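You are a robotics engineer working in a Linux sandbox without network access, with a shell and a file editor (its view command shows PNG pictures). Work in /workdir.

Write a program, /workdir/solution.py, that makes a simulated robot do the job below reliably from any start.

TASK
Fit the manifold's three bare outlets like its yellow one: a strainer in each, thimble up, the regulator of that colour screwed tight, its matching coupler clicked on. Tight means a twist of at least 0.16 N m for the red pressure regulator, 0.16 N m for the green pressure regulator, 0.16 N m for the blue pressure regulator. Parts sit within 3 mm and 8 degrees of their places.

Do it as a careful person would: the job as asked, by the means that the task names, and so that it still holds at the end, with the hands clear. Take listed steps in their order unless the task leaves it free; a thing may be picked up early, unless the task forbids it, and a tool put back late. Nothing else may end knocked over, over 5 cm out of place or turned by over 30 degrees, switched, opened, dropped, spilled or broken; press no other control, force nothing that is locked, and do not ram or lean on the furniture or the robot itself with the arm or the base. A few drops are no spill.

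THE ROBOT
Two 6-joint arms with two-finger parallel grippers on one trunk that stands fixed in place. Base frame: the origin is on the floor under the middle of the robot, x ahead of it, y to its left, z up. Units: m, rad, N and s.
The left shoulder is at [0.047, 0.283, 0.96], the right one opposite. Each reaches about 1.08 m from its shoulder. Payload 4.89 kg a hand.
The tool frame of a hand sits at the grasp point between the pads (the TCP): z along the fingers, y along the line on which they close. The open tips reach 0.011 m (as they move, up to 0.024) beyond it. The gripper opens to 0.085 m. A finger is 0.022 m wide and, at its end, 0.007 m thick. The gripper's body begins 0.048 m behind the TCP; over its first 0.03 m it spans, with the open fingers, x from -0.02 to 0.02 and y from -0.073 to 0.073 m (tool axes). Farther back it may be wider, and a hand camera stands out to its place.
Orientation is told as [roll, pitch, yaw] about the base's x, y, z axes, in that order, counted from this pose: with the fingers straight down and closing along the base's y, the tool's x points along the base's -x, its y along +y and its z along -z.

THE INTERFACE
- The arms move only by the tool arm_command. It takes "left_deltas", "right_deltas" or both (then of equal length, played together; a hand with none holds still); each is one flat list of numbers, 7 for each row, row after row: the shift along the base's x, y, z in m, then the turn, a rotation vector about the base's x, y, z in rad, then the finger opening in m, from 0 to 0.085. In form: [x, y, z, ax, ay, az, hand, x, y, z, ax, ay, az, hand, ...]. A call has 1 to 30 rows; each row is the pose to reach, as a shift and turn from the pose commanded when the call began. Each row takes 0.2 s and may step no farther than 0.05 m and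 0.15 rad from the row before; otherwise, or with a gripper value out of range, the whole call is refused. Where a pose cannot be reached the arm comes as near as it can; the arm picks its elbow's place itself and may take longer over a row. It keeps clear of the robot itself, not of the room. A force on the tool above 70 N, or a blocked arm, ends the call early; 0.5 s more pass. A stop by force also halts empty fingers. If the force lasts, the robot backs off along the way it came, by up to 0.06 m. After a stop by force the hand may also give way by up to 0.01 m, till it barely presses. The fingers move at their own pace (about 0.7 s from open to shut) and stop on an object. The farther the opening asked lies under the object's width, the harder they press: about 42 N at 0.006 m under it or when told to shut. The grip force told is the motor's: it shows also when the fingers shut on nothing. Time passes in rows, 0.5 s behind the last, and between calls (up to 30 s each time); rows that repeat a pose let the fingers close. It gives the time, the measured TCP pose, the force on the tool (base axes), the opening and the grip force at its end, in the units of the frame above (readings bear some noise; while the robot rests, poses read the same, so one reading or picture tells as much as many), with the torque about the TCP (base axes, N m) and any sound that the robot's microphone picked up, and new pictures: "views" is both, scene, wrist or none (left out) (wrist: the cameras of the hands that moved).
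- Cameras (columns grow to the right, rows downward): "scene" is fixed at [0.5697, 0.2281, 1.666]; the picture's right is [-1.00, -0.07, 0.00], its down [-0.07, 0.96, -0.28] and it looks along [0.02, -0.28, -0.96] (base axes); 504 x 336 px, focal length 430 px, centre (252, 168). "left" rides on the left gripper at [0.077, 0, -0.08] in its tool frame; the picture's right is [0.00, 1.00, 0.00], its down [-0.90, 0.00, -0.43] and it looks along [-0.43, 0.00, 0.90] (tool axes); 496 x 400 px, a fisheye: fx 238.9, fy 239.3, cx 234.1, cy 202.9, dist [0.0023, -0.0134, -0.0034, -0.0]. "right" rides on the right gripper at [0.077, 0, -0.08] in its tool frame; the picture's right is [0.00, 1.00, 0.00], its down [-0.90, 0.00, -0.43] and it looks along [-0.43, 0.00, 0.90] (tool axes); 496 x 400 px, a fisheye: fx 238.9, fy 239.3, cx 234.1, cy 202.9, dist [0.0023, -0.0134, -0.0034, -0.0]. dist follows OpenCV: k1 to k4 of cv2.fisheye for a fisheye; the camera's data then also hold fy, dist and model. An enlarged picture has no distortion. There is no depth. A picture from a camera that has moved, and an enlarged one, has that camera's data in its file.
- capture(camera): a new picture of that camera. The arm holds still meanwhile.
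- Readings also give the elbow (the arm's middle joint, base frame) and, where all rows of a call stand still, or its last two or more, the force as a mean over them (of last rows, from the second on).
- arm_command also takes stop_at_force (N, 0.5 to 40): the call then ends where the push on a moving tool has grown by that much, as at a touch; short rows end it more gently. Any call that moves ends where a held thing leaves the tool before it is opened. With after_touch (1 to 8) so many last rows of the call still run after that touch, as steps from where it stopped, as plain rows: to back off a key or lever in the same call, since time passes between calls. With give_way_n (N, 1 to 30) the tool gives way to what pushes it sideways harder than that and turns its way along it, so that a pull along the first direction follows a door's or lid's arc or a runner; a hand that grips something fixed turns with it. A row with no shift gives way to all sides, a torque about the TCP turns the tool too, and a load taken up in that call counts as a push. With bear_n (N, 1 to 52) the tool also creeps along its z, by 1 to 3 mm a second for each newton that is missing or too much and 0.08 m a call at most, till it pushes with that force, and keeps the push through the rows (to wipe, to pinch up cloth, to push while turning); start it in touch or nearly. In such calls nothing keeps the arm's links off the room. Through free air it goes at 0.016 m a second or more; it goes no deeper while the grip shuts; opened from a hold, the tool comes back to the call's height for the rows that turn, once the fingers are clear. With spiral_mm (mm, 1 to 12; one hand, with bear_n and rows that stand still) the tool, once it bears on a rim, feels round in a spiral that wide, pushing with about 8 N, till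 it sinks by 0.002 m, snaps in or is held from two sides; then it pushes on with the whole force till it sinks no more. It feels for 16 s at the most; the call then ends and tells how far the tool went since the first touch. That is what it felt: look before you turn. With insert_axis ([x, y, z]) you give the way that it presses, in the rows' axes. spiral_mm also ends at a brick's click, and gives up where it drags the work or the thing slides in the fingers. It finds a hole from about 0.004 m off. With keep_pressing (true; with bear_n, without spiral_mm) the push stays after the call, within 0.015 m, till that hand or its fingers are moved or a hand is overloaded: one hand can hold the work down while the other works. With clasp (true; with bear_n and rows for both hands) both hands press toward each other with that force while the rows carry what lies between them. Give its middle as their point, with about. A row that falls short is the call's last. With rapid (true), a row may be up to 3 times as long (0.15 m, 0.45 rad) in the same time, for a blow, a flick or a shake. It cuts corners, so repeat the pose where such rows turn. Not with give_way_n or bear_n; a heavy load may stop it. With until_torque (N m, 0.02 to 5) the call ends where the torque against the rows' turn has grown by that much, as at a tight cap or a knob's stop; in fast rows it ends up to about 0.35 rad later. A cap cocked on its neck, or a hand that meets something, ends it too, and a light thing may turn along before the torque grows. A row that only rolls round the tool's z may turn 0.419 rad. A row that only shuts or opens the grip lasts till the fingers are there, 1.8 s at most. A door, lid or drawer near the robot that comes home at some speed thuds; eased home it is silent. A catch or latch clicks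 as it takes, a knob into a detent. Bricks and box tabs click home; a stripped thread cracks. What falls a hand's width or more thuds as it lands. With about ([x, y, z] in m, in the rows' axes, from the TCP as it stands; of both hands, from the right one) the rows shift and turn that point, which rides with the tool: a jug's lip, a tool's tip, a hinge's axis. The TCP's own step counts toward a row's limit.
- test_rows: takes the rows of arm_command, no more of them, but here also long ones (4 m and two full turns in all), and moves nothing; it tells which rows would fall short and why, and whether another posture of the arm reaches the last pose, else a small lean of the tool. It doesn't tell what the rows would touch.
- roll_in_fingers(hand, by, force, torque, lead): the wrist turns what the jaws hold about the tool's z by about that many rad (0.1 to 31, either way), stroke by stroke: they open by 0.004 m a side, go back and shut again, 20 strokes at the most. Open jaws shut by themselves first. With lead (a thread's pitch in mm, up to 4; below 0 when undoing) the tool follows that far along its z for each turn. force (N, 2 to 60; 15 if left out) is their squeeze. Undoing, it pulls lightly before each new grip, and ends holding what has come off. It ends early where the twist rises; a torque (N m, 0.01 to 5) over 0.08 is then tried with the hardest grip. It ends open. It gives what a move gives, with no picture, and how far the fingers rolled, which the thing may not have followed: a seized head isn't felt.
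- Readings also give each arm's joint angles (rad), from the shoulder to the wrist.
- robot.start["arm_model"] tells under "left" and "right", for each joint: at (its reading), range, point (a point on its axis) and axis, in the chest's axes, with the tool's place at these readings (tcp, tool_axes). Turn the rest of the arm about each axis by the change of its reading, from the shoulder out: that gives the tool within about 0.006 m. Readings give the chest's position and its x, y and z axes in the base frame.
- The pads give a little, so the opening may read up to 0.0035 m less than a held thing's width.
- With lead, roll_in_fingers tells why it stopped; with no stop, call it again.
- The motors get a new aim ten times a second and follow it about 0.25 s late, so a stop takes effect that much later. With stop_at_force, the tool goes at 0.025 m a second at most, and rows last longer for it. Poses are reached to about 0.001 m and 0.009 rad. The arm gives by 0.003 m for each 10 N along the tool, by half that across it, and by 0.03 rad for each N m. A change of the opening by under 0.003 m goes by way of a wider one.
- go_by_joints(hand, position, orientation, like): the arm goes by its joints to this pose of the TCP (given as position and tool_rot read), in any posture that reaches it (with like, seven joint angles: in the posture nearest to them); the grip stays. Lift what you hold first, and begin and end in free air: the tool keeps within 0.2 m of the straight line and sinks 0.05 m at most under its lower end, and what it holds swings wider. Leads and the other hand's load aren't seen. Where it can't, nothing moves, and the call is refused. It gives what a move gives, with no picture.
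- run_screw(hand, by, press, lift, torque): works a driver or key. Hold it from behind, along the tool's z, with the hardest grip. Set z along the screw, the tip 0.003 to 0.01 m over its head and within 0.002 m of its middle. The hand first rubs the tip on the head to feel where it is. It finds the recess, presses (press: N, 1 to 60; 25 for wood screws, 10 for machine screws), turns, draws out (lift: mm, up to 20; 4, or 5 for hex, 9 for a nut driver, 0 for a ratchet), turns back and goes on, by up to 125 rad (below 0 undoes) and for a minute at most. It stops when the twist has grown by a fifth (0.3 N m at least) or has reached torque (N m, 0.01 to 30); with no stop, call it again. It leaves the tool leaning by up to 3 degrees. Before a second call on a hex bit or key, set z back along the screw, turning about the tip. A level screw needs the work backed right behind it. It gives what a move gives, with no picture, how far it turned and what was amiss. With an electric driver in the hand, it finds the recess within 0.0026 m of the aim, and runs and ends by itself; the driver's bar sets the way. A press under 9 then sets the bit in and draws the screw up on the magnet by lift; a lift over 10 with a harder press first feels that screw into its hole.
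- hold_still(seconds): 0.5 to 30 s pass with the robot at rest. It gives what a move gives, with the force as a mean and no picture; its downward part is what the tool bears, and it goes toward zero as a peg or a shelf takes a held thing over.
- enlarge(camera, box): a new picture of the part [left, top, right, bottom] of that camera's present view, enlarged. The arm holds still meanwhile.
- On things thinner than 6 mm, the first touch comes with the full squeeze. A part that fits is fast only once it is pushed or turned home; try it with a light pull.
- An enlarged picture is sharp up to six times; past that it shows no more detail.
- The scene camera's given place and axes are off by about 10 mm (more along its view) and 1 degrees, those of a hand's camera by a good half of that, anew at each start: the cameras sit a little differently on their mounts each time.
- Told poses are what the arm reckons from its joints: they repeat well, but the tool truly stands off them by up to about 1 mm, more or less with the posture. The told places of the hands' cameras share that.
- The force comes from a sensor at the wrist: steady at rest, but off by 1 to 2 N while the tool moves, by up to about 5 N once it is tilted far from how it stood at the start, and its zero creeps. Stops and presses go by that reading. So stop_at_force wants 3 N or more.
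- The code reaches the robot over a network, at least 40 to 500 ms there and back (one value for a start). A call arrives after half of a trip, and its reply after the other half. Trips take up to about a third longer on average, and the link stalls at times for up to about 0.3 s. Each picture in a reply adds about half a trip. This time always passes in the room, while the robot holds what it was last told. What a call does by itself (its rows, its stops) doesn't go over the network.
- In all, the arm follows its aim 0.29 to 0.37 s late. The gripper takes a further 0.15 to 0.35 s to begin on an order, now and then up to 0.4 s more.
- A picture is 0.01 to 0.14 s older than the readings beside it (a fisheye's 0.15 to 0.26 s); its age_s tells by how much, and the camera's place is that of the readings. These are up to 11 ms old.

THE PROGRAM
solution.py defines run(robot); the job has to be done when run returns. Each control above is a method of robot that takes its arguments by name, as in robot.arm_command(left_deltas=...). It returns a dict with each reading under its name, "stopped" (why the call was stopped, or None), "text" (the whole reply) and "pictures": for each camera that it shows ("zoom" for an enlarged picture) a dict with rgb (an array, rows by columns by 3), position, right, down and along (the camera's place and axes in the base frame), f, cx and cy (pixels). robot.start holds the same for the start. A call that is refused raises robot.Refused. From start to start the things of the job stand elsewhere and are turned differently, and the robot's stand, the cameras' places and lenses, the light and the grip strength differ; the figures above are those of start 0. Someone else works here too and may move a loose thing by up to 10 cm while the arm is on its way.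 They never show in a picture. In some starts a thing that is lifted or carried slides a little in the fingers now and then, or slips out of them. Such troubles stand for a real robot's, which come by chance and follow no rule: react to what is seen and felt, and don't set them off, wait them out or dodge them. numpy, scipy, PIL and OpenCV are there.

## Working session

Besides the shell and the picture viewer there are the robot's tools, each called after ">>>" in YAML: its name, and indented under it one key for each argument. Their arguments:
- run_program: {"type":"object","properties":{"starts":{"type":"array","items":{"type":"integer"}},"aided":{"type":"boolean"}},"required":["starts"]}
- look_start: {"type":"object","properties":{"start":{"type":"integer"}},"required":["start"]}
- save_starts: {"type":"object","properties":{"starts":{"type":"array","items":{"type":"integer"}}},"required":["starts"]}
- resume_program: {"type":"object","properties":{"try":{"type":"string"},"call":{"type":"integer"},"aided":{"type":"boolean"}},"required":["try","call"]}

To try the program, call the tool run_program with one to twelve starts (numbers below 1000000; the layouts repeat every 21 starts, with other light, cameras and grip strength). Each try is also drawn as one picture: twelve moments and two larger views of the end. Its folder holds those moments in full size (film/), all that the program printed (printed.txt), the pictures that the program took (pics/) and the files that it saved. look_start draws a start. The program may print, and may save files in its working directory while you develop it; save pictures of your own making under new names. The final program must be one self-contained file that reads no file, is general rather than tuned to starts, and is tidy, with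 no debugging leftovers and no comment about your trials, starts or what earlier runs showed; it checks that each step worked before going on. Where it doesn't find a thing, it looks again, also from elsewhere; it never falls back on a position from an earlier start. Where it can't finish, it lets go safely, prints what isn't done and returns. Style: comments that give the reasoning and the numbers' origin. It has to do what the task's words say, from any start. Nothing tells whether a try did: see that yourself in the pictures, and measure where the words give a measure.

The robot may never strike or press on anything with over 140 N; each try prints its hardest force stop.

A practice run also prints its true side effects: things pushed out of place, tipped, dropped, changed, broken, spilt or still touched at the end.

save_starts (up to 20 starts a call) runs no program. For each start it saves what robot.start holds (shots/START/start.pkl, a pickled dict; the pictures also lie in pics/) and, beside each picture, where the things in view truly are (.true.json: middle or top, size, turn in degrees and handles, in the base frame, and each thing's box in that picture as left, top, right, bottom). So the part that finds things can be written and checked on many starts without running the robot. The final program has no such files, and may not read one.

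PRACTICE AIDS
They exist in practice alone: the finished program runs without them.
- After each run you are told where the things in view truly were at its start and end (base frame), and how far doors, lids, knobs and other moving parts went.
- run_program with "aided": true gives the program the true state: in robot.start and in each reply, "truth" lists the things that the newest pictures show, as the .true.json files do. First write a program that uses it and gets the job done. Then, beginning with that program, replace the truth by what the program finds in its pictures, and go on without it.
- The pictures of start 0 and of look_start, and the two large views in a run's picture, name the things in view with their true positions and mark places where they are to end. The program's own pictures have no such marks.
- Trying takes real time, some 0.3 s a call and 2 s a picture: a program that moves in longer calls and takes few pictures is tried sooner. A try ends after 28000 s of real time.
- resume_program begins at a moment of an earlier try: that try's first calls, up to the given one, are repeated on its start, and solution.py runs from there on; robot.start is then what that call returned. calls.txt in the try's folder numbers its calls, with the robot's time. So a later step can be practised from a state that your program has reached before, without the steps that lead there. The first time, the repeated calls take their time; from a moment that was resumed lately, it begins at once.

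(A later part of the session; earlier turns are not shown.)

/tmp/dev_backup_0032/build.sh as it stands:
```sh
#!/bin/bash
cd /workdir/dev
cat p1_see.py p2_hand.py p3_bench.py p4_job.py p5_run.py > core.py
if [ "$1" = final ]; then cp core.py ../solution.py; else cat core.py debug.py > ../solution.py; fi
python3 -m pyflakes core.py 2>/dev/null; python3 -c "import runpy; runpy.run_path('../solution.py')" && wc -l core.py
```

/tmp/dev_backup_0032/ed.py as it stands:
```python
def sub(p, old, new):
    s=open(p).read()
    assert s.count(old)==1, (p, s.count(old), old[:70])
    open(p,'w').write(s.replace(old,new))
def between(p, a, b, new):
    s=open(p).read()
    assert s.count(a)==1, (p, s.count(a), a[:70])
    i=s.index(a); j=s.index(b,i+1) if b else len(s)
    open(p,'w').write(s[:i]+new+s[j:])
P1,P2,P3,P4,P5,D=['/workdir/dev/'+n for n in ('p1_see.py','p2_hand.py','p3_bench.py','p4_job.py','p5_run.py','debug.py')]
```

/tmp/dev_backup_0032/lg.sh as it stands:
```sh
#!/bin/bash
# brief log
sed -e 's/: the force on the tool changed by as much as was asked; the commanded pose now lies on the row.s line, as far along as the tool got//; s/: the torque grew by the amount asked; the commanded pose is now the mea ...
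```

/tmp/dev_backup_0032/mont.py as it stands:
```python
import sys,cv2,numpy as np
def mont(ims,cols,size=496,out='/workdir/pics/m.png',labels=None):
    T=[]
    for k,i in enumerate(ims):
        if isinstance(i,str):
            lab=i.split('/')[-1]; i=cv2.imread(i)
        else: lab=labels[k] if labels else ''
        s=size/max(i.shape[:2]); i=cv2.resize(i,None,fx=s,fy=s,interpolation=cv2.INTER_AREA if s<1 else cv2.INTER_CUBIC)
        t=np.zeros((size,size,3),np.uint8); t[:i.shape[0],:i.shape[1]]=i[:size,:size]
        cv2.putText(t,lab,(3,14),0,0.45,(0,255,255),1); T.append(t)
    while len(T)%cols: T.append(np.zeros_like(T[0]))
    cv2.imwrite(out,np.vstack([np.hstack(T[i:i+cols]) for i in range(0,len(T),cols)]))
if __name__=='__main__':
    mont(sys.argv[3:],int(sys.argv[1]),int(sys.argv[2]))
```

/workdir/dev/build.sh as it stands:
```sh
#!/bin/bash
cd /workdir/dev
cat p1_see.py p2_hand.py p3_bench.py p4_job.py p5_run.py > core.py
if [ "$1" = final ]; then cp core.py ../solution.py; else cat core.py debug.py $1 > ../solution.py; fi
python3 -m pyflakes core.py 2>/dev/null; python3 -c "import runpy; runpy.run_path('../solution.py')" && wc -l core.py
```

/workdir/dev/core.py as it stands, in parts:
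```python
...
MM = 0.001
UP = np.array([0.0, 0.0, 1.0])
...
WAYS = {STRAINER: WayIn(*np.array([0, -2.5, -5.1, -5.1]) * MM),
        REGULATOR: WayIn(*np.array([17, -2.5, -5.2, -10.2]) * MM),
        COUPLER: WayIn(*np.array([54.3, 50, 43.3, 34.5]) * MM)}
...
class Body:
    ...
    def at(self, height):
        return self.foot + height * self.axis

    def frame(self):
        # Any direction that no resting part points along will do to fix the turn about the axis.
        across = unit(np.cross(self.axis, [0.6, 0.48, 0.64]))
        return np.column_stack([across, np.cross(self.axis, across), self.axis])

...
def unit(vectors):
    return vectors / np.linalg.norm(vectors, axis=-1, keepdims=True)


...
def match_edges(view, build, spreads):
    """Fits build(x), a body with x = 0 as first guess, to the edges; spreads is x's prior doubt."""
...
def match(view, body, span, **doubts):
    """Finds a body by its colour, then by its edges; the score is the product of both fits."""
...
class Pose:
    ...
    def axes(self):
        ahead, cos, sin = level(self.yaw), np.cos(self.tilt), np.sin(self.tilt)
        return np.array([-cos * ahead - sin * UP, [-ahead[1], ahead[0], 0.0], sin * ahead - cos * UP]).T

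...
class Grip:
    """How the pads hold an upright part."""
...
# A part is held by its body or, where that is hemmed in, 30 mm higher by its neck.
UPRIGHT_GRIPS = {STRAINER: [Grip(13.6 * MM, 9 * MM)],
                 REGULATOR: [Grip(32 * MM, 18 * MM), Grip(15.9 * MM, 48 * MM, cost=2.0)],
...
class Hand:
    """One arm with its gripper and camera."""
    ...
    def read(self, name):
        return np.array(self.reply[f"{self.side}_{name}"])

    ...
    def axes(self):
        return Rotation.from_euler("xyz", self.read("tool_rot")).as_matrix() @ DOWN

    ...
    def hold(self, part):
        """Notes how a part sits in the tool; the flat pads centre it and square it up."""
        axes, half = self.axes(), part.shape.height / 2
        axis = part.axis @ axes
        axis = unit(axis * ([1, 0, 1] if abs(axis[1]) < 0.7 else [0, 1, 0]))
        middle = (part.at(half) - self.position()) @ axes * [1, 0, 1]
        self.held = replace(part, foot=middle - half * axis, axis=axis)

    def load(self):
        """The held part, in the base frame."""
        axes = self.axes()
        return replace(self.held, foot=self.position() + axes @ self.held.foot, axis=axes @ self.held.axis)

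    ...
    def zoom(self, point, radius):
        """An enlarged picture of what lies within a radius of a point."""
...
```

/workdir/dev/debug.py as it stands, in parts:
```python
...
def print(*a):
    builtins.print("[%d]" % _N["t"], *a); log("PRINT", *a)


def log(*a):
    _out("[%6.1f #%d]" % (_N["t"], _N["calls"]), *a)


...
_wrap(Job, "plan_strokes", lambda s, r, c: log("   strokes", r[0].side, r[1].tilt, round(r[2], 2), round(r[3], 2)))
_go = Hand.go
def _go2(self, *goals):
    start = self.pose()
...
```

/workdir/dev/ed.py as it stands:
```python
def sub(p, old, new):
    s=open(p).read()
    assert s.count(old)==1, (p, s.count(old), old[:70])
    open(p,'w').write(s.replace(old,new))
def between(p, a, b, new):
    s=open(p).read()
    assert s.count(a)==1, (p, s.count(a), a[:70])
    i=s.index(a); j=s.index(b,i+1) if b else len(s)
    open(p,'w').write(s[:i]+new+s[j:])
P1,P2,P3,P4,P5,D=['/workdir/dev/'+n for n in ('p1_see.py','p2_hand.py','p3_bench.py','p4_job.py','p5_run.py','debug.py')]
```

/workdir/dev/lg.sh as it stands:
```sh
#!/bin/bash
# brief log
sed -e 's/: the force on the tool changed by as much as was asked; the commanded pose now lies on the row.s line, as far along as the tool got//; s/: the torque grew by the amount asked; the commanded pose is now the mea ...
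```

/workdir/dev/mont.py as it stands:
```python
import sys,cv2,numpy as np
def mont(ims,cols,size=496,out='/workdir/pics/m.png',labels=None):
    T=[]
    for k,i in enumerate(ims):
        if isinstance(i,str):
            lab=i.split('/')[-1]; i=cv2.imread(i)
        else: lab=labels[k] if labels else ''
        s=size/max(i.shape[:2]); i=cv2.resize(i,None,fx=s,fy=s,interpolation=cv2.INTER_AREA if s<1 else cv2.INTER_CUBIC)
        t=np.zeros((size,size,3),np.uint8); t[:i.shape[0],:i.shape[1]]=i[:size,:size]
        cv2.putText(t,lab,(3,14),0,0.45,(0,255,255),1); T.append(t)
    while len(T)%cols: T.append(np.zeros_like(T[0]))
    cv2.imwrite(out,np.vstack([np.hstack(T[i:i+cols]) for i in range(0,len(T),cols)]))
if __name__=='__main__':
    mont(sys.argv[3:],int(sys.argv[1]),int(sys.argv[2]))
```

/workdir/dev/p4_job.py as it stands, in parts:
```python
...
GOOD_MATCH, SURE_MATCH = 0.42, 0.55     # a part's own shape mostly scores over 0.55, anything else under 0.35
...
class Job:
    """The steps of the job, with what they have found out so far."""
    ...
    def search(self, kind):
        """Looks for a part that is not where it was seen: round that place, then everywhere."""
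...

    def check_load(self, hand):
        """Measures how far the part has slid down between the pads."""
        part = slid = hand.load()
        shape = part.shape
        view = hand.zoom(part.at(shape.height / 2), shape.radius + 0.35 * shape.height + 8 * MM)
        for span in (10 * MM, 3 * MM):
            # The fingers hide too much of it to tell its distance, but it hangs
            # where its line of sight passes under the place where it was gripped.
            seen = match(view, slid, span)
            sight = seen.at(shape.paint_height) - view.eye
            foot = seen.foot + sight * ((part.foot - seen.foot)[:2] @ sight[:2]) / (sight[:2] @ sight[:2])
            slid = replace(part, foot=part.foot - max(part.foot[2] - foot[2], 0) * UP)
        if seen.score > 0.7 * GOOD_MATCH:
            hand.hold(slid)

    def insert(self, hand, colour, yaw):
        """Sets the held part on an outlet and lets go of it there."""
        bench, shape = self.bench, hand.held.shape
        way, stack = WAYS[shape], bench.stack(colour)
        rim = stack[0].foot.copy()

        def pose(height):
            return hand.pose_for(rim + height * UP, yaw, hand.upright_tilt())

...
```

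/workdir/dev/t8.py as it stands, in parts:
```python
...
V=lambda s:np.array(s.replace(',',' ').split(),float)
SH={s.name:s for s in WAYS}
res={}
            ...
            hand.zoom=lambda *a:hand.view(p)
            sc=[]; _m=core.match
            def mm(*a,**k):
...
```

```bash
cd /workdir; dev/lg.sh 022_start5 | grep -A9 "#171\] *check_load" | cut -c1-250;  dev/lg.sh 026_start30 | grep -A7 "#232\] *check_load" | cut -c1-250; python3 dev/mont.py 3 500 runs/022_start5/v0171_*.jpg runs/026_start30/v0232_*.jpg runs/025_start14/v0116_*.jpg
```

```text
[ 257.2 #171]    check_load pic 171 blue regulator [827.5 -67.3 829.6] ax[0.02 0.03 1.  ] s0.43 c0.90 d[ 2.3  1.2 -4.1]
[ 257.2 #171]    held [ 0.6249  0.     47.482 ] [-0.1309  0.     -0.9914] w 0.032
[ 257.2 #172]    close pic 172 blue outlet [825.5 -68.2 787.4] ax s0.83 c0.94 d[0.1 0.1 0.2]
[ 258.9 #173]    settled [-0.3145  0.0719 -0.347  -1.3253 -2.7158 -2.6229]
[ 261.2 #174]     {'saf': 6} -> stopped in row 8 [0.8202, -0.0698, 0.831] F [-0.9, 0.5, 1.3] T [-0.07, -0.11, 0.01] w 0.032
[ 262.4 #175]     {'saf': 6} -> stopped in row 3 [0.8202, -0.0698, 0.8309] F [-0.4, 0.4, 1.3] T [-0.04, -0.08, 0.01] w 0.032
[ 262.4 #175]    let go at blue regulator [825.6 -68.3 783.7] ax s0.43 F [-0.4  0.4  1.3]
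[ 264.3 #176] == review ['regulator', 'blue']
[ 266.7 #178]    close pic 178 blue regulator [825.6 -68.3 782. ] ax s0.80 c0.94 d[ 0.1 -0.   0. ]
[ 266.7 #178] == screw ['blue']
[ 385.3 #232]    check_load pic 232 blue regulator [825.4 -66.9 833.6] ax[-0.01  0.01  1.  ] s0.68 c0.90 d[ 0.4  0.3 -3.3] | blue regulator [826.  -65.3 834. ] ax[-0.03 -0.02  1.  ] s0.39 c0.90 d[0.9 2.  0.1] | blue regulator [829.5 -65.1 826.4] ax[0
[ 385.3 #232]    held [ 1.7244  0.     43.3204] [-0.0898  0.     -0.996 ] w 0.032
[ 385.3 #233]    close pic 233 blue outlet [825.2 -67.5 787.2] ax s0.78 c0.93 d[-0.1  0.2  0.1]
[ 389.5 #235]    settled [-0.12    0.0042  0.4864 -5.5435 -2.4208  5.7867]
[ 391.9 #236]     {'saf': 6} -> stopped in row 8 [0.8233, -0.0682, 0.8251] F [0.1, -1.1, 0.7] T [0.15, -0.08, 0.02] w 0.032
[ 391.9 #236]    let go at blue regulator [825.3 -67.8 781.8] ax s0.68 F [ 0.1 -1.1  0.7]
[ 393.7 #237] == review ['regulator', 'blue']
[ 396.2 #239]    close pic 239 blue regulator [825.4 -67.8 781.9] ax s0.81 c0.95 d[ 0.1 -0.1 -0. ]
```

View /workdir/pics/m.png

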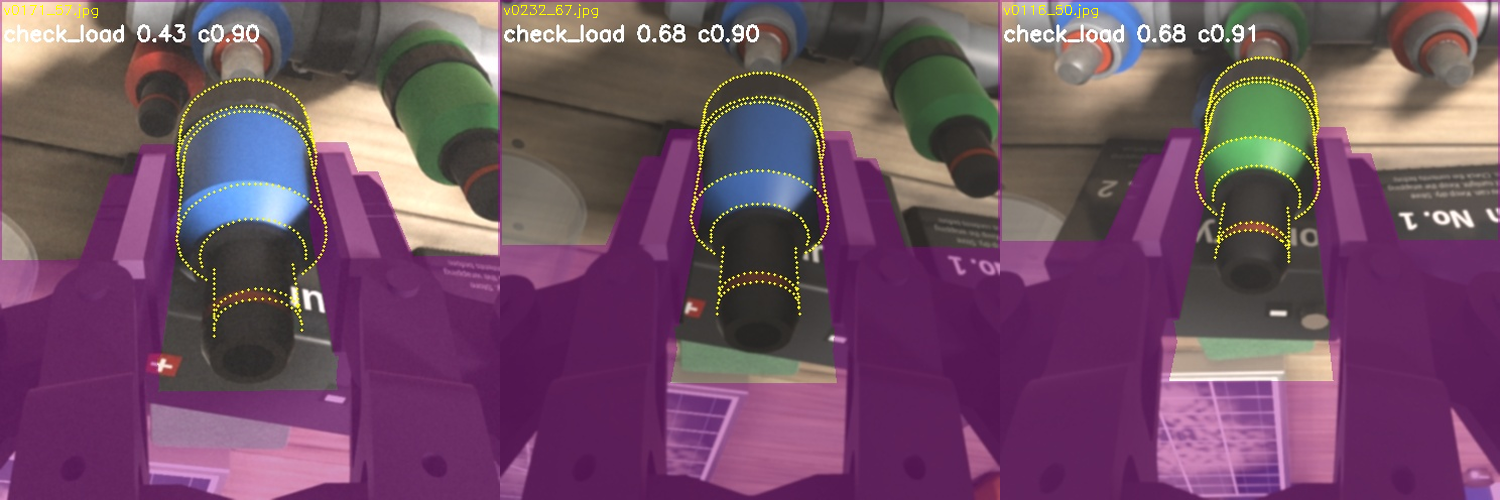

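```bash
cd /workdir/dev; python3 - <<'E'
s=open('t8.py').read()
i=s.index("            sc=[]; _m=core.match")
s=s[:i]+'''            old=V(re.search(r"held \\[([^\\]]*)\\]",L[i+1])[1])
            rim=re.search(r"close pic \\d+ \\w+ \\w+ \\[([^\\]]*)\\]",L[i+2])
            go=next((x for x in L[i:i+12] if 'let go at' in x or 'spiral' in x or 'TROUBLE' in x),'')
            if 'let go at' not in go or not rim or 'put_down' in L[i-2]: continue
            z=V(re.search(r"\\[([^\\]]*)\\] ax",go[14:])[1])[2]
            true=old[2]-before[2]*1000-(z-(st['middle'][2]+WAYS[SH[m[3]]].rest)*1000)
            view=hand.view(p); part=hand.load(); out=[]
            for name,f in VAR.items():
                r=f(view,part); d=(r.foot-part.foot)*1000
                res.setdefault((m[3],name),[]).append((-d[2]-true,d@[np.cos(yaw),np.sin(yaw),0],r.score)); out.append('%s %.1f x%.1f s%.2f'%(name,-d[2],d@[np.cos(yaw),np.sin(yaw),0],r.score))
            if true>1.5 or max(abs(res[m[3],n][-1][0]) for n in VAR)>2: print(run,m[1],m[3],'true %.1f'%true,*out,sep=' | ')
np.set_printoptions(precision=2)
for k,v in sorted(res.items()):
    v=np.array(v); print(k,len(v),'z err',np.percentile(v[:,0],[0,5,50,95,100]),'x',np.percentile(v[:,1],[0,5,50,95,100]),'score',np.percentile(v[:,2],[0,10,50]))
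'''
s=s.replace("res={}\n",'''res={}
def B(view,part,lean=1e-4,ratio=0.2):
    best=replace(part,score=0.3)
    for slide in np.array([0,3,6,9,12])*MM:
        best=max(best,match(view,replace(part,foot=part.foot-slide*UP),8*MM,rise=1.5*MM,lean=lean),key=lambda s:s.score)
        if best.score>SURE_MATCH: break
    h=part.shape.paint_height
    sight,back=unit(best.at(h)-view.eye),part.at(h)-best.at(h)
    foot=best.foot+sight*(back[:2]@sight[:2])/(sight[:2]@sight[:2]+ratio**2)
    foot[2]=min(foot[2],part.foot[2])
    return replace(best,foot=foot)
def D(view,part):
    side=unit(np.cross(UP,view.eye-part.foot)); best=replace(part,score=0.3)
    for slide in np.arange(0,13,2)*MM:
        best=max(best,match_edges(view,lambda x:replace(part,foot=part.foot-(slide+x[0])*UP+x[1]*side),[2*MM,MM]),key=lambda s:s.score)
    foot=best.foot.copy(); foot[2]=min(foot[2],part.foot[2])
    return replace(best,foot=foot)
VAR=dict(B=B,C=lambda v,p:B(v,p,0.05,0.5),D=D)
''')
open('t9.py','w').write(s)
E
python3 t9.py $(ls ../runs | grep -E "^02[256]")
```

```text
022_start11 | 72 | strainer | true -4.1 | B -0.0 x-0.1 s0.60 | C -0.0 x-0.1 s0.59 | D -0.0 x0.0 s0.72
022_start11 | 130 | regulator | true 5.5 | B 6.1 x-0.0 s0.68 | C 5.9 x-0.1 s0.69 | D 6.0 x0.0 s0.75
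022_start11 | 186 | regulator | true 1.6 | B 0.5 x0.0 s0.75 | C 0.5 x0.1 s0.74 | D 0.5 x0.0 s0.80
022_start13 | 93 | strainer | true -2.1 | B 0.4 x-0.2 s0.67 | C -0.0 x-0.6 s0.65 | D 0.3 x-0.0 s0.60
022_start13 | 109 | regulator | true 1.5 | B 2.5 x-0.0 s0.59 | C 2.0 x0.0 s0.73 | D 2.5 x-0.0 s0.63
022_start13 | 315 | coupler | true -2.2 | B 0.8 x-0.1 s0.74 | C -0.0 x-0.4 s0.82 | D 0.8 x-0.0 s0.75
022_start3 | 332 | coupler | true 2.0 | B 0.2 x-0.0 s0.63 | C -0.0 x0.3 s0.63 | D 0.1 x-0.0 s0.70
022_start5 | 171 | regulator | true 2.6 | B 0.3 x0.3 s0.43 | C 1.6 x0.7 s0.44 | D -0.0 x0.0 s0.72
022_start5 | 296 | coupler | true -2.1 | B -0.0 x0.0 s0.79 | C -0.0 x0.1 s0.81 | D -0.0 x0.0 s0.86
022_start9 | 82 | strainer | true -2.1 | B -0.0 x0.1 s0.53 | C -0.0 x-0.1 s0.57 | D -0.0 x0.0 s0.65
025_start14 | 66 | strainer | true -1.8 | B 2.0 x0.8 s0.56 | C -0.0 x-0.4 s0.59 | D -0.0 x-0.0 s0.58
025_start14 | 100 | strainer | true -2.1 | B 1.3 x0.6 s0.58 | C -0.0 x-0.4 s0.55 | D -0.0 x-0.1 s0.62
025_start14 | 116 | regulator | true 10.5 | B 11.0 x0.1 s0.56 | C 11.0 x0.4 s0.67 | D 10.8 x-0.0 s0.53
025_start19 | 66 | strainer | true -4.4 | B -0.0 x0.0 s0.61 | C -0.0 x-0.2 s0.56 | D -0.0 x-0.0 s0.73
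025_start19 | 82 | strainer | true -2.5 | B -0.0 x-0.1 s0.66 | C -0.0 x-0.1 s0.70 | D -0.0 x0.0 s0.78
025_start20 | 324 | coupler | true -2.5 | B -0.0 x-0.0 s0.86 | C -0.0 x0.0 s0.92 | D -0.0 x0.0 s0.91
025_start21 | 102 | strainer | true -2.7 | B -0.0 x0.1 s0.53 | C -0.0 x0.1 s0.52 | D -0.0 x0.0 s0.60
025_start23 | 139 | strainer | true 2.3 | B -0.0 x0.0 s0.61 | C -0.0 x0.5 s0.60 | D -0.0 x-0.0 s0.73
025_start23 | 513 | coupler | true 3.1 | B -0.0 x0.0 s0.52 | C -0.0 x0.3 s0.50 | D -0.0 x-0.0 s0.59
025_start27 | 66 | strainer | true -2.4 | B -0.0 x-0.1 s0.67 | C -0.0 x-0.3 s0.63 | D -0.0 x-0.0 s0.79
025_start29 | 65 | strainer | true -3.2 | B -0.0 x0.0 s0.58 | C -0.0 x0.1 s0.58 | D -0.0 x-0.0 s0.66
025_start37 | 170 | regulator | true 2.0 | B -0.0 x0.1 s0.58 | C -0.0 x0.4 s0.59 | D -0.0 x-0.0 s0.53
025_start37 | 332 | coupler | true 3.3 | B 0.0 x-0.0 s0.73 | C -0.0 x0.2 s0.79 | D 0.0 x-0.0 s0.78
025_start38 | 102 | strainer | true -2.3 | B -0.0 x0.1 s0.58 | C -0.0 x0.3 s0.57 | D -0.0 x0.0 s0.69
025_start38 | 116 | strainer | true -1.2 | B 1.5 x0.3 s0.61 | C -0.0 x0.1 s0.70 | D 0.8 x0.0 s0.54
026_start22 | 65 | strainer | true -3.8 | B -0.0 x0.0 s0.63 | C -0.0 x0.3 s0.58 | D -0.0 x0.0 s0.71
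026_start22 | 82 | strainer | true -2.4 | B -0.0 x-0.0 s0.66 | C -0.0 x0.3 s0.62 | D -0.0 x0.0 s0.79
026_start22 | 178 | regulator | true 1.7 | B 0.6 x-0.0 s0.73 | C 0.4 x0.0 s0.71 | D 0.6 x0.0 s0.76
026_start22 | 300 | coupler | true 2.0 | B -0.0 x0.0 s0.79 | C -0.0 x0.2 s0.76 | D -0.0 x0.0 s0.74
026_start22 | 321 | coupler | true 2.5 | B -0.0 x-0.0 s0.72 | C -0.0 x0.1 s0.79 | D -0.0 x0.0 s0.81
026_start22 | 343 | coupler | true 2.4 | B -0.0 x-0.0 s0.83 | C -0.0 x0.0 s0.82 | D -0.0 x0.0 s0.88
026_start23 | 67 | strainer | true -2.6 | B -0.0 x-0.0 s0.57 | C -0.0 x-0.2 s0.56 | D -0.0 x-0.0 s0.67
026_start23 | 489 | coupler | true 2.6 | B -0.0 x-0.0 s0.61 | C -0.0 x-0.1 s0.58 | D -0.0 x-0.0 s0.65
026_start23 | 536 | coupler | true -2.1 | B -0.0 x0.1 s0.53 | C -0.0 x0.4 s0.52 | D -0.0 x-0.0 s0.58
026_start25 | 310 | coupler | true 2.3 | B 0.3 x-0.0 s0.74 | C -0.0 x0.1 s0.75 | D 0.3 x-0.0 s0.81
026_start30 | 81 | strainer | true -3.4 | B -0.0 x-0.0 s0.66 | C -0.0 x-0.7 s0.68 | D -0.0 x0.0 s0.72
026_start30 | 97 | strainer | true -2.3 | B -0.0 x-0.0 s0.57 | C -0.0 x0.3 s0.63 | D -0.0 x0.0 s0.68
026_start32 | 99 | strainer | true -4.2 | B -0.0 x-0.1 s0.62 | C -0.0 x-0.6 s0.55 | D -0.0 x-0.0 s0.75
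026_start33 | 132 | regulator | true 2.4 | B 0.4 x0.0 s0.69 | C 0.5 x0.2 s0.69 | D 0.4 x-0.0 s0.68
026_start34 | 80 | strainer | true -2.9 | B -0.0 x0.0 s0.62 | C -0.0 x0.2 s0.61 | D -0.0 x0.0 s0.83
026_start34 | 288 | coupler | true 1.7 | B 0.1 x-0.1 s0.74 | C -0.0 x-0.1 s0.75 | D -0.0 x-0.0 s0.67
('coupler', 'B') 83 z err [-3.26 -2.34  0.42  1.95  3.05] x [-0.12 -0.07 -0.    0.05  0.06] score [0.49 0.59 0.73]
('coupler', 'C') 83 z err [-3.27 -2.37  0.38  1.94  2.51] x [-0.39 -0.17  0.12  0.33  0.4 ] score [0.49 0.6  0.77]
('coupler', 'D') 83 z err [-3.27 -2.34  0.42  1.94  3.02] x [-0.06 -0.04 -0.    0.03  0.06] score [0.58 0.65 0.75]
('regulator', 'B') 83 z err [-2.36 -1.36 -0.28  0.96  1.87] x [-0.09 -0.03  0.03  0.11  0.3 ] score [0.43 0.58 0.68]
('regulator', 'C') 83 z err [-1.98 -1.29 -0.28  1.01  1.87] x [-0.26 -0.09  0.14  0.45  0.9 ] score [0.4  0.59 0.7 ]
('regulator', 'D') 83 z err [-2.63 -1.36 -0.23  0.98  1.87] x [-0.05 -0.04 -0.    0.03  0.06] score [0.42 0.62 0.72]
('strainer', 'B') 74 z err [-2.25 -0.42  1.3   3.78  4.45] x [-0.17 -0.12  0.    0.31  0.76] score [0.5  0.55 0.61]
('strainer', 'C') 74 z err [-2.25 -0.54  1.21  3.53  4.45] x [-0.84 -0.66 -0.01  0.42  0.54] score [0.52 0.56 0.61]
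('strainer', 'D') 74 z err [-2.25 -0.44  1.26  3.53  4.45] x [-0.06 -0.03  0.    0.04  0.05] score [0.47 0.62 0.73]
```

```bash
cd /workdir/dev; sed -i 's/true=old\[2\]-before\[2\]\*1000-(z/true=old[2]-before[2]*1000+(z/; s/^VAR=dict.*/VAR=dict(D=D)/; s/if true>1.5 or/if true>2.5 or/' t9.py; python3 t9.py $(ls ../runs | grep -E "^02[256]")
```

```text
022_start11 | 130 | regulator | true 5.5 | D 6.0 x0.0 s0.75
022_start11 | 354 | coupler | true -2.3 | D 0.4 x0.0 s0.83
022_start13 | 315 | coupler | true -2.1 | D 0.8 x-0.0 s0.75
022_start3 | 332 | coupler | true -2.4 | D 0.1 x-0.0 s0.70
022_start5 | 171 | regulator | true 6.0 | D -0.0 x0.0 s0.72
025_start14 | 116 | regulator | true 11.7 | D 10.8 x-0.0 s0.53
025_start37 | 332 | coupler | true -2.9 | D 0.0 x-0.0 s0.78
025_start38 | 116 | strainer | true -2.0 | D 0.8 x0.0 s0.54
026_start22 | 300 | coupler | true -2.9 | D -0.0 x0.0 s0.74
026_start22 | 321 | coupler | true -2.4 | D -0.0 x0.0 s0.81
026_start22 | 343 | coupler | true -2.8 | D -0.0 x0.0 s0.88
026_start23 | 489 | coupler | true -2.5 | D -0.0 x-0.0 s0.65
026_start25 | 310 | coupler | true -3.2 | D 0.3 x-0.0 s0.81
026_start34 | 65 | strainer | true 2.6 | D 1.8 x0.0 s0.81
026_start34 | 288 | coupler | true -3.3 | D -0.0 x-0.0 s0.67
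026_start34 | 336 | coupler | true -3.3 | D -0.0 x-0.0 s0.80
('coupler', 'D') 83 z err [-0.79 -0.64  0.09  2.92  3.42] x [-0.06 -0.04 -0.    0.03  0.06] score [0.58 0.65 0.75]
('regulator', 'D') 83 z err [-6.04 -0.35  0.19  0.73  0.94] x [-0.05 -0.04 -0.    0.03  0.06] score [0.42 0.62 0.72]
('strainer', 'D') 74 z err [-0.86 -0.22  0.13  0.55  2.83] x [-0.06 -0.03  0.    0.04  0.05] score [0.47 0.62 0.73]
```

```bash
cd /workdir/dev; python3 - <<'E'
from ed import *
between(P4,"    def check_load(self, hand):","    def insert(self",'''    def check_load(self, hand):
        """Measures how far the part has slid down between the pads, which hide too much of it for a free fit."""
        part, side = hand.load(), hand.axes()[:, 1]
        view = hand.zoom(part.at(part.shape.height / 2), part.shape.radius + 0.35 * part.shape.height + 8 * MM)

        def fit(slide):
            # The shift along the closing line only takes up what the calibration has left.
            return match_edges(view, lambda x: replace(part, foot=part.foot - (slide + x[0]) * UP + x[1] * side),
                               [2 * MM, MM])

        seen = max(map(fit, np.arange(0, 15, 2) * MM), key=lambda seen: seen.score)
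        if seen.foot[2] < part.foot[2]:
            hand.hold(seen)

''')
E
./build.sh; cd ..; for s in 24 28; do dev/lg.sh 026_start$s | grep -B6 -m1 "spiral" | cut -c1-250; done; cat > dev/ins4.py <<'E'
import re,sys,numpy as np
np.set_printoptions(suppress=True,precision=2,floatmode='fixed',sign='+')
V=lambda s:np.array(s.replace(',',' ').split(),float)
E=[];S=[]
for run in sys.argv[1:]:
    for l in open(f'/workdir/runs/{run}/log.txt'):
        m=re.search(r"settled \[([^\]]*)\]",l)
        if m: S.append(V(m[1]))
S=np.array(S); print(len(S),np.percentile(np.hypot(S[:,0],S[:,1]),[50,75,90,97,100]))
E
python3 dev/ins4.py $(ls runs | grep -E "^02[256]")
```

```text
1578 core.py
[  80.3 #66]    check_load pic 66 red strainer [ 724.6 -165.9  819.5] ax[-0.01 -0.01  1.  ] s0.69 c0.86 d[0.  1.1 1. ]
[  80.3 #66]    held [-0.1172  0.     31.6609] [ 0.0039 -0.     -1.    ] w 0.0131
[  80.3 #67]    close pic 67 blue outlet [ 724.7 -166.8  788.5] ax s0.86 c0.97 d[0.  0.2 0.1]
[  85.6 #70]    settled [-0.3547 -0.1648  0.736  -2.0087 -4.0962  1.7295]
[  86.9 #71]     {'saf': 6} -> stopped in row 4 [0.7262, -0.168, 0.8191] F [0.0, 0.3, 0.3] T [-0.04, -0.02, 0.0] w 0.0131
[  88.1 #72]     {'saf': 6} -> stopped in row 3 [0.726, -0.168, 0.8188] F [-0.1, 0.3, 0.7] T [-0.04, 0.1, -0.01] w 0.0131
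[  95.2 #73]     {'bear_n': 8, 'spiral_mm': 4, 'insert_axis': [0, 0, -1]} -> stopped in row 3: it sank and bears again, or is held from two sides; the commanded pose is now the measured one [0.7242, -0.1678, 0.8141] F [-0.56, -1.03, 7.47] T [0.02, -0
[ 133.7 #99]    held [ 0.1461  0.     30.1878] [ 0.0686 -0.     -0.9976] w 0.0131
[ 133.7 #100]    close pic 100 blue outlet [ 825.2 -117.8  787.6] ax s0.87 c0.95 d[-0.2  0.1  0.1]
[ 140.9 #104]    settled [ 0.1701 -0.0413 -0.0067 -0.0017  0.6061 -0.4683]
[ 142.1 #105]     {'saf': 6} -> stopped in row 3 [0.827, -0.118, 0.8193] F [-0.6, -1.3, -0.7] T [0.04, -0.09, 0.0] w 0.0131
[ 143.3 #106]     {'saf': 6} -> stopped in row 3 [0.827, -0.1181, 0.816] F [-0.1, -0.1, 1.7] T [0.02, -0.04, 0.01] w 0.0131
[ 144.5 #107]     {'saf': 6} -> stopped in row 3 [0.827, -0.1181, 0.8159] F [-0.2, 0.2, 1.8] T [0.01, -0.03, 0.01] w 0.0131
[ 152.0 #108]     {'bear_n': 8, 'spiral_mm': 4, 'insert_axis': [0, 0, -1]} -> stopped in row 3: it sank and bears again, or is held from two sides; the commanded pose is now the measured one [0.8259, -0.119, 0.8153] F [-1.37, -0.17, 8.1] T [0.06, -0.
253 [+0.28 +0.36 +0.48 +0.69 +0.96]
```

```bash
cd /workdir; cat > dev/ins4.py <<'E'
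import re,sys,numpy as np,pickle
np.set_printoptions(suppress=True,precision=2,floatmode='fixed',sign='+')
V=lambda s:np.array(s.replace(',',' ').split(),float)
R={}
for run in sys.argv[1:]:
    cur=None
    for l in open(f'/workdir/runs/{run}/log.txt'):
        m=re.search(r"== insert \['(\w+)', '(\w+)', (?:np.float64\()?([-\d.e]+)",l)
        if m: cur=dict(side=m[1],f=[],sp=None);continue
        if cur is None: continue
        m=re.search(r"close pic \d+ \w+ \w+ \[([^\]]*)\] ax",l)
        if m and 'o' not in cur: cur['o']=V(m[1])
        m=re.search(r"settled \[([^\]]*)\]",l)
        if m: cur['s']=V(m[1])
        m=re.search(r"\] \[([^\]]*)\] F \[([^\]]*)\]",l)
        if 'stop_at_force' in l or 'spiral' in l: cur['f'].append(V(m[1])*1000)
        m=re.search(r"let go at \w+ (\w+) \[([^\]]*)\]",l)
        if m:
            first=V(m[2])-cur['o']+cur['f'][0]-cur['f'][-1]
            base=np.array([60,420*(1 if cur['side']=='left' else -1),0]); r=(cur['o']-base)*[1,1,0]; r/=np.linalg.norm(r); t=np.cross([0,0,1],r)
            d=first+cur['s'][:3]
            R.setdefault(m[1],[]).append([d@r,d@t,first@r,first@t,len(cur['f'])])
            cur=None
        if 'TROUBLE' in l: cur=None
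for k,v in R.items():
    v=np.array(v); print(k,len(v),'drift r,t mean',v[:,:2].mean(0),'sd',v[:,:2].std(0),'| at touch mean',v[:,2:4].mean(0),'sd',v[:,2:4].std(0),'n',np.bincount(v[:,4].astype(int)))
print(np.array(R['strainer'])[np.array(R['strainer'])[:,4]>2])
E
python3 dev/ins4.py $(ls runs | grep -E "^02[256]")
```

```text
strainer 85 drift r,t mean [+0.09 +0.03] sd [+0.35 +0.25] | at touch mean [+0.07 +0.05] sd [+0.39 +0.28] n [ +0 +60 +14 +11]
regulator 83 drift r,t mean [+0.08 -0.01] sd [+0.37 +0.47] | at touch mean [+0.09 -0.04] sd [+0.35 +0.36] n [ +0 +81  +2]
coupler 83 drift r,t mean [+0.23 -0.05] sd [+0.37 +0.44] | at touch mean [+0.21 -0.06] sd [+0.29 +0.36] n [ +0 +78  +5]
[[+0.70 -0.02 +0.91 -0.27 +3.00]
 [+0.52 -0.16 +0.80 +0.06 +3.00]
 [+0.20 +0.41 -0.08 +0.27 +3.00]
 [-0.23 +0.12 +0.04 +0.14 +3.00]
 [-0.10 +0.29 +0.23 +0.34 +3.00]
 [+0.12 +0.48 +0.28 +0.35 +3.00]
 [-0.58 +0.35 -0.70 +0.08 +3.00]
 [+0.05 +0.14 -0.05 +0.13 +3.00]
 [-0.23 -0.27 +0.10 -0.18 +3.00]
 [+1.36 +0.04 +1.51 +0.40 +3.00]
 [+0.65 -0.59 +0.99 -0.50 +3.00]]
```

```bash
cd /workdir/dev; python3 - <<'E'
from ed import *
sub(P2,"Grip(13.6 * MM, 9 * MM)]","Grip(13.6 * MM, 8 * MM)]")
E
./build.sh; cat > sum.py <<'E'
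"""per run: twists reached, snaps, spirals, slides"""
import re,sys
for run in sys.argv[1:]:
    t=open(f'/workdir/runs/{run}/log.txt').read()
    tw=re.findall(r"TWIST ([\d.]+)",t)
    print(run[4:],'twists',tw,'snaps',t.count('heard: snap'),'spirals',t.count('spiral_mm'),'crack' if 'crack' in t else '','thud' if 'thud' in t else '','GOFAIL' if 'GO FAILED' in t else '', 'relay' if '== relay' in t else '')
E
python3 - <<'E'
from ed import *
s=open(D).read()
s=s.replace("_go = Hand.go\n","""import sys as _sys
def _trace(frame, event, arg):
    if frame.f_code.co_name == "tighten":
        def local(frame, event, arg):
            if event == "return" and arg is not None: log("TWIST %.2f" % arg)
            return local
        return local
_screw = Job.screw
def _screw2(self, colour):
    _sys.settrace(_trace)
    try: return _screw(self, colour)
    finally: _sys.settrace(None)
Job.screw = _screw2
_go = Hand.go
""")
open(D,'w').write(s)
E
./build.sh
```

```text
1578 core.py
1578 core.py
```

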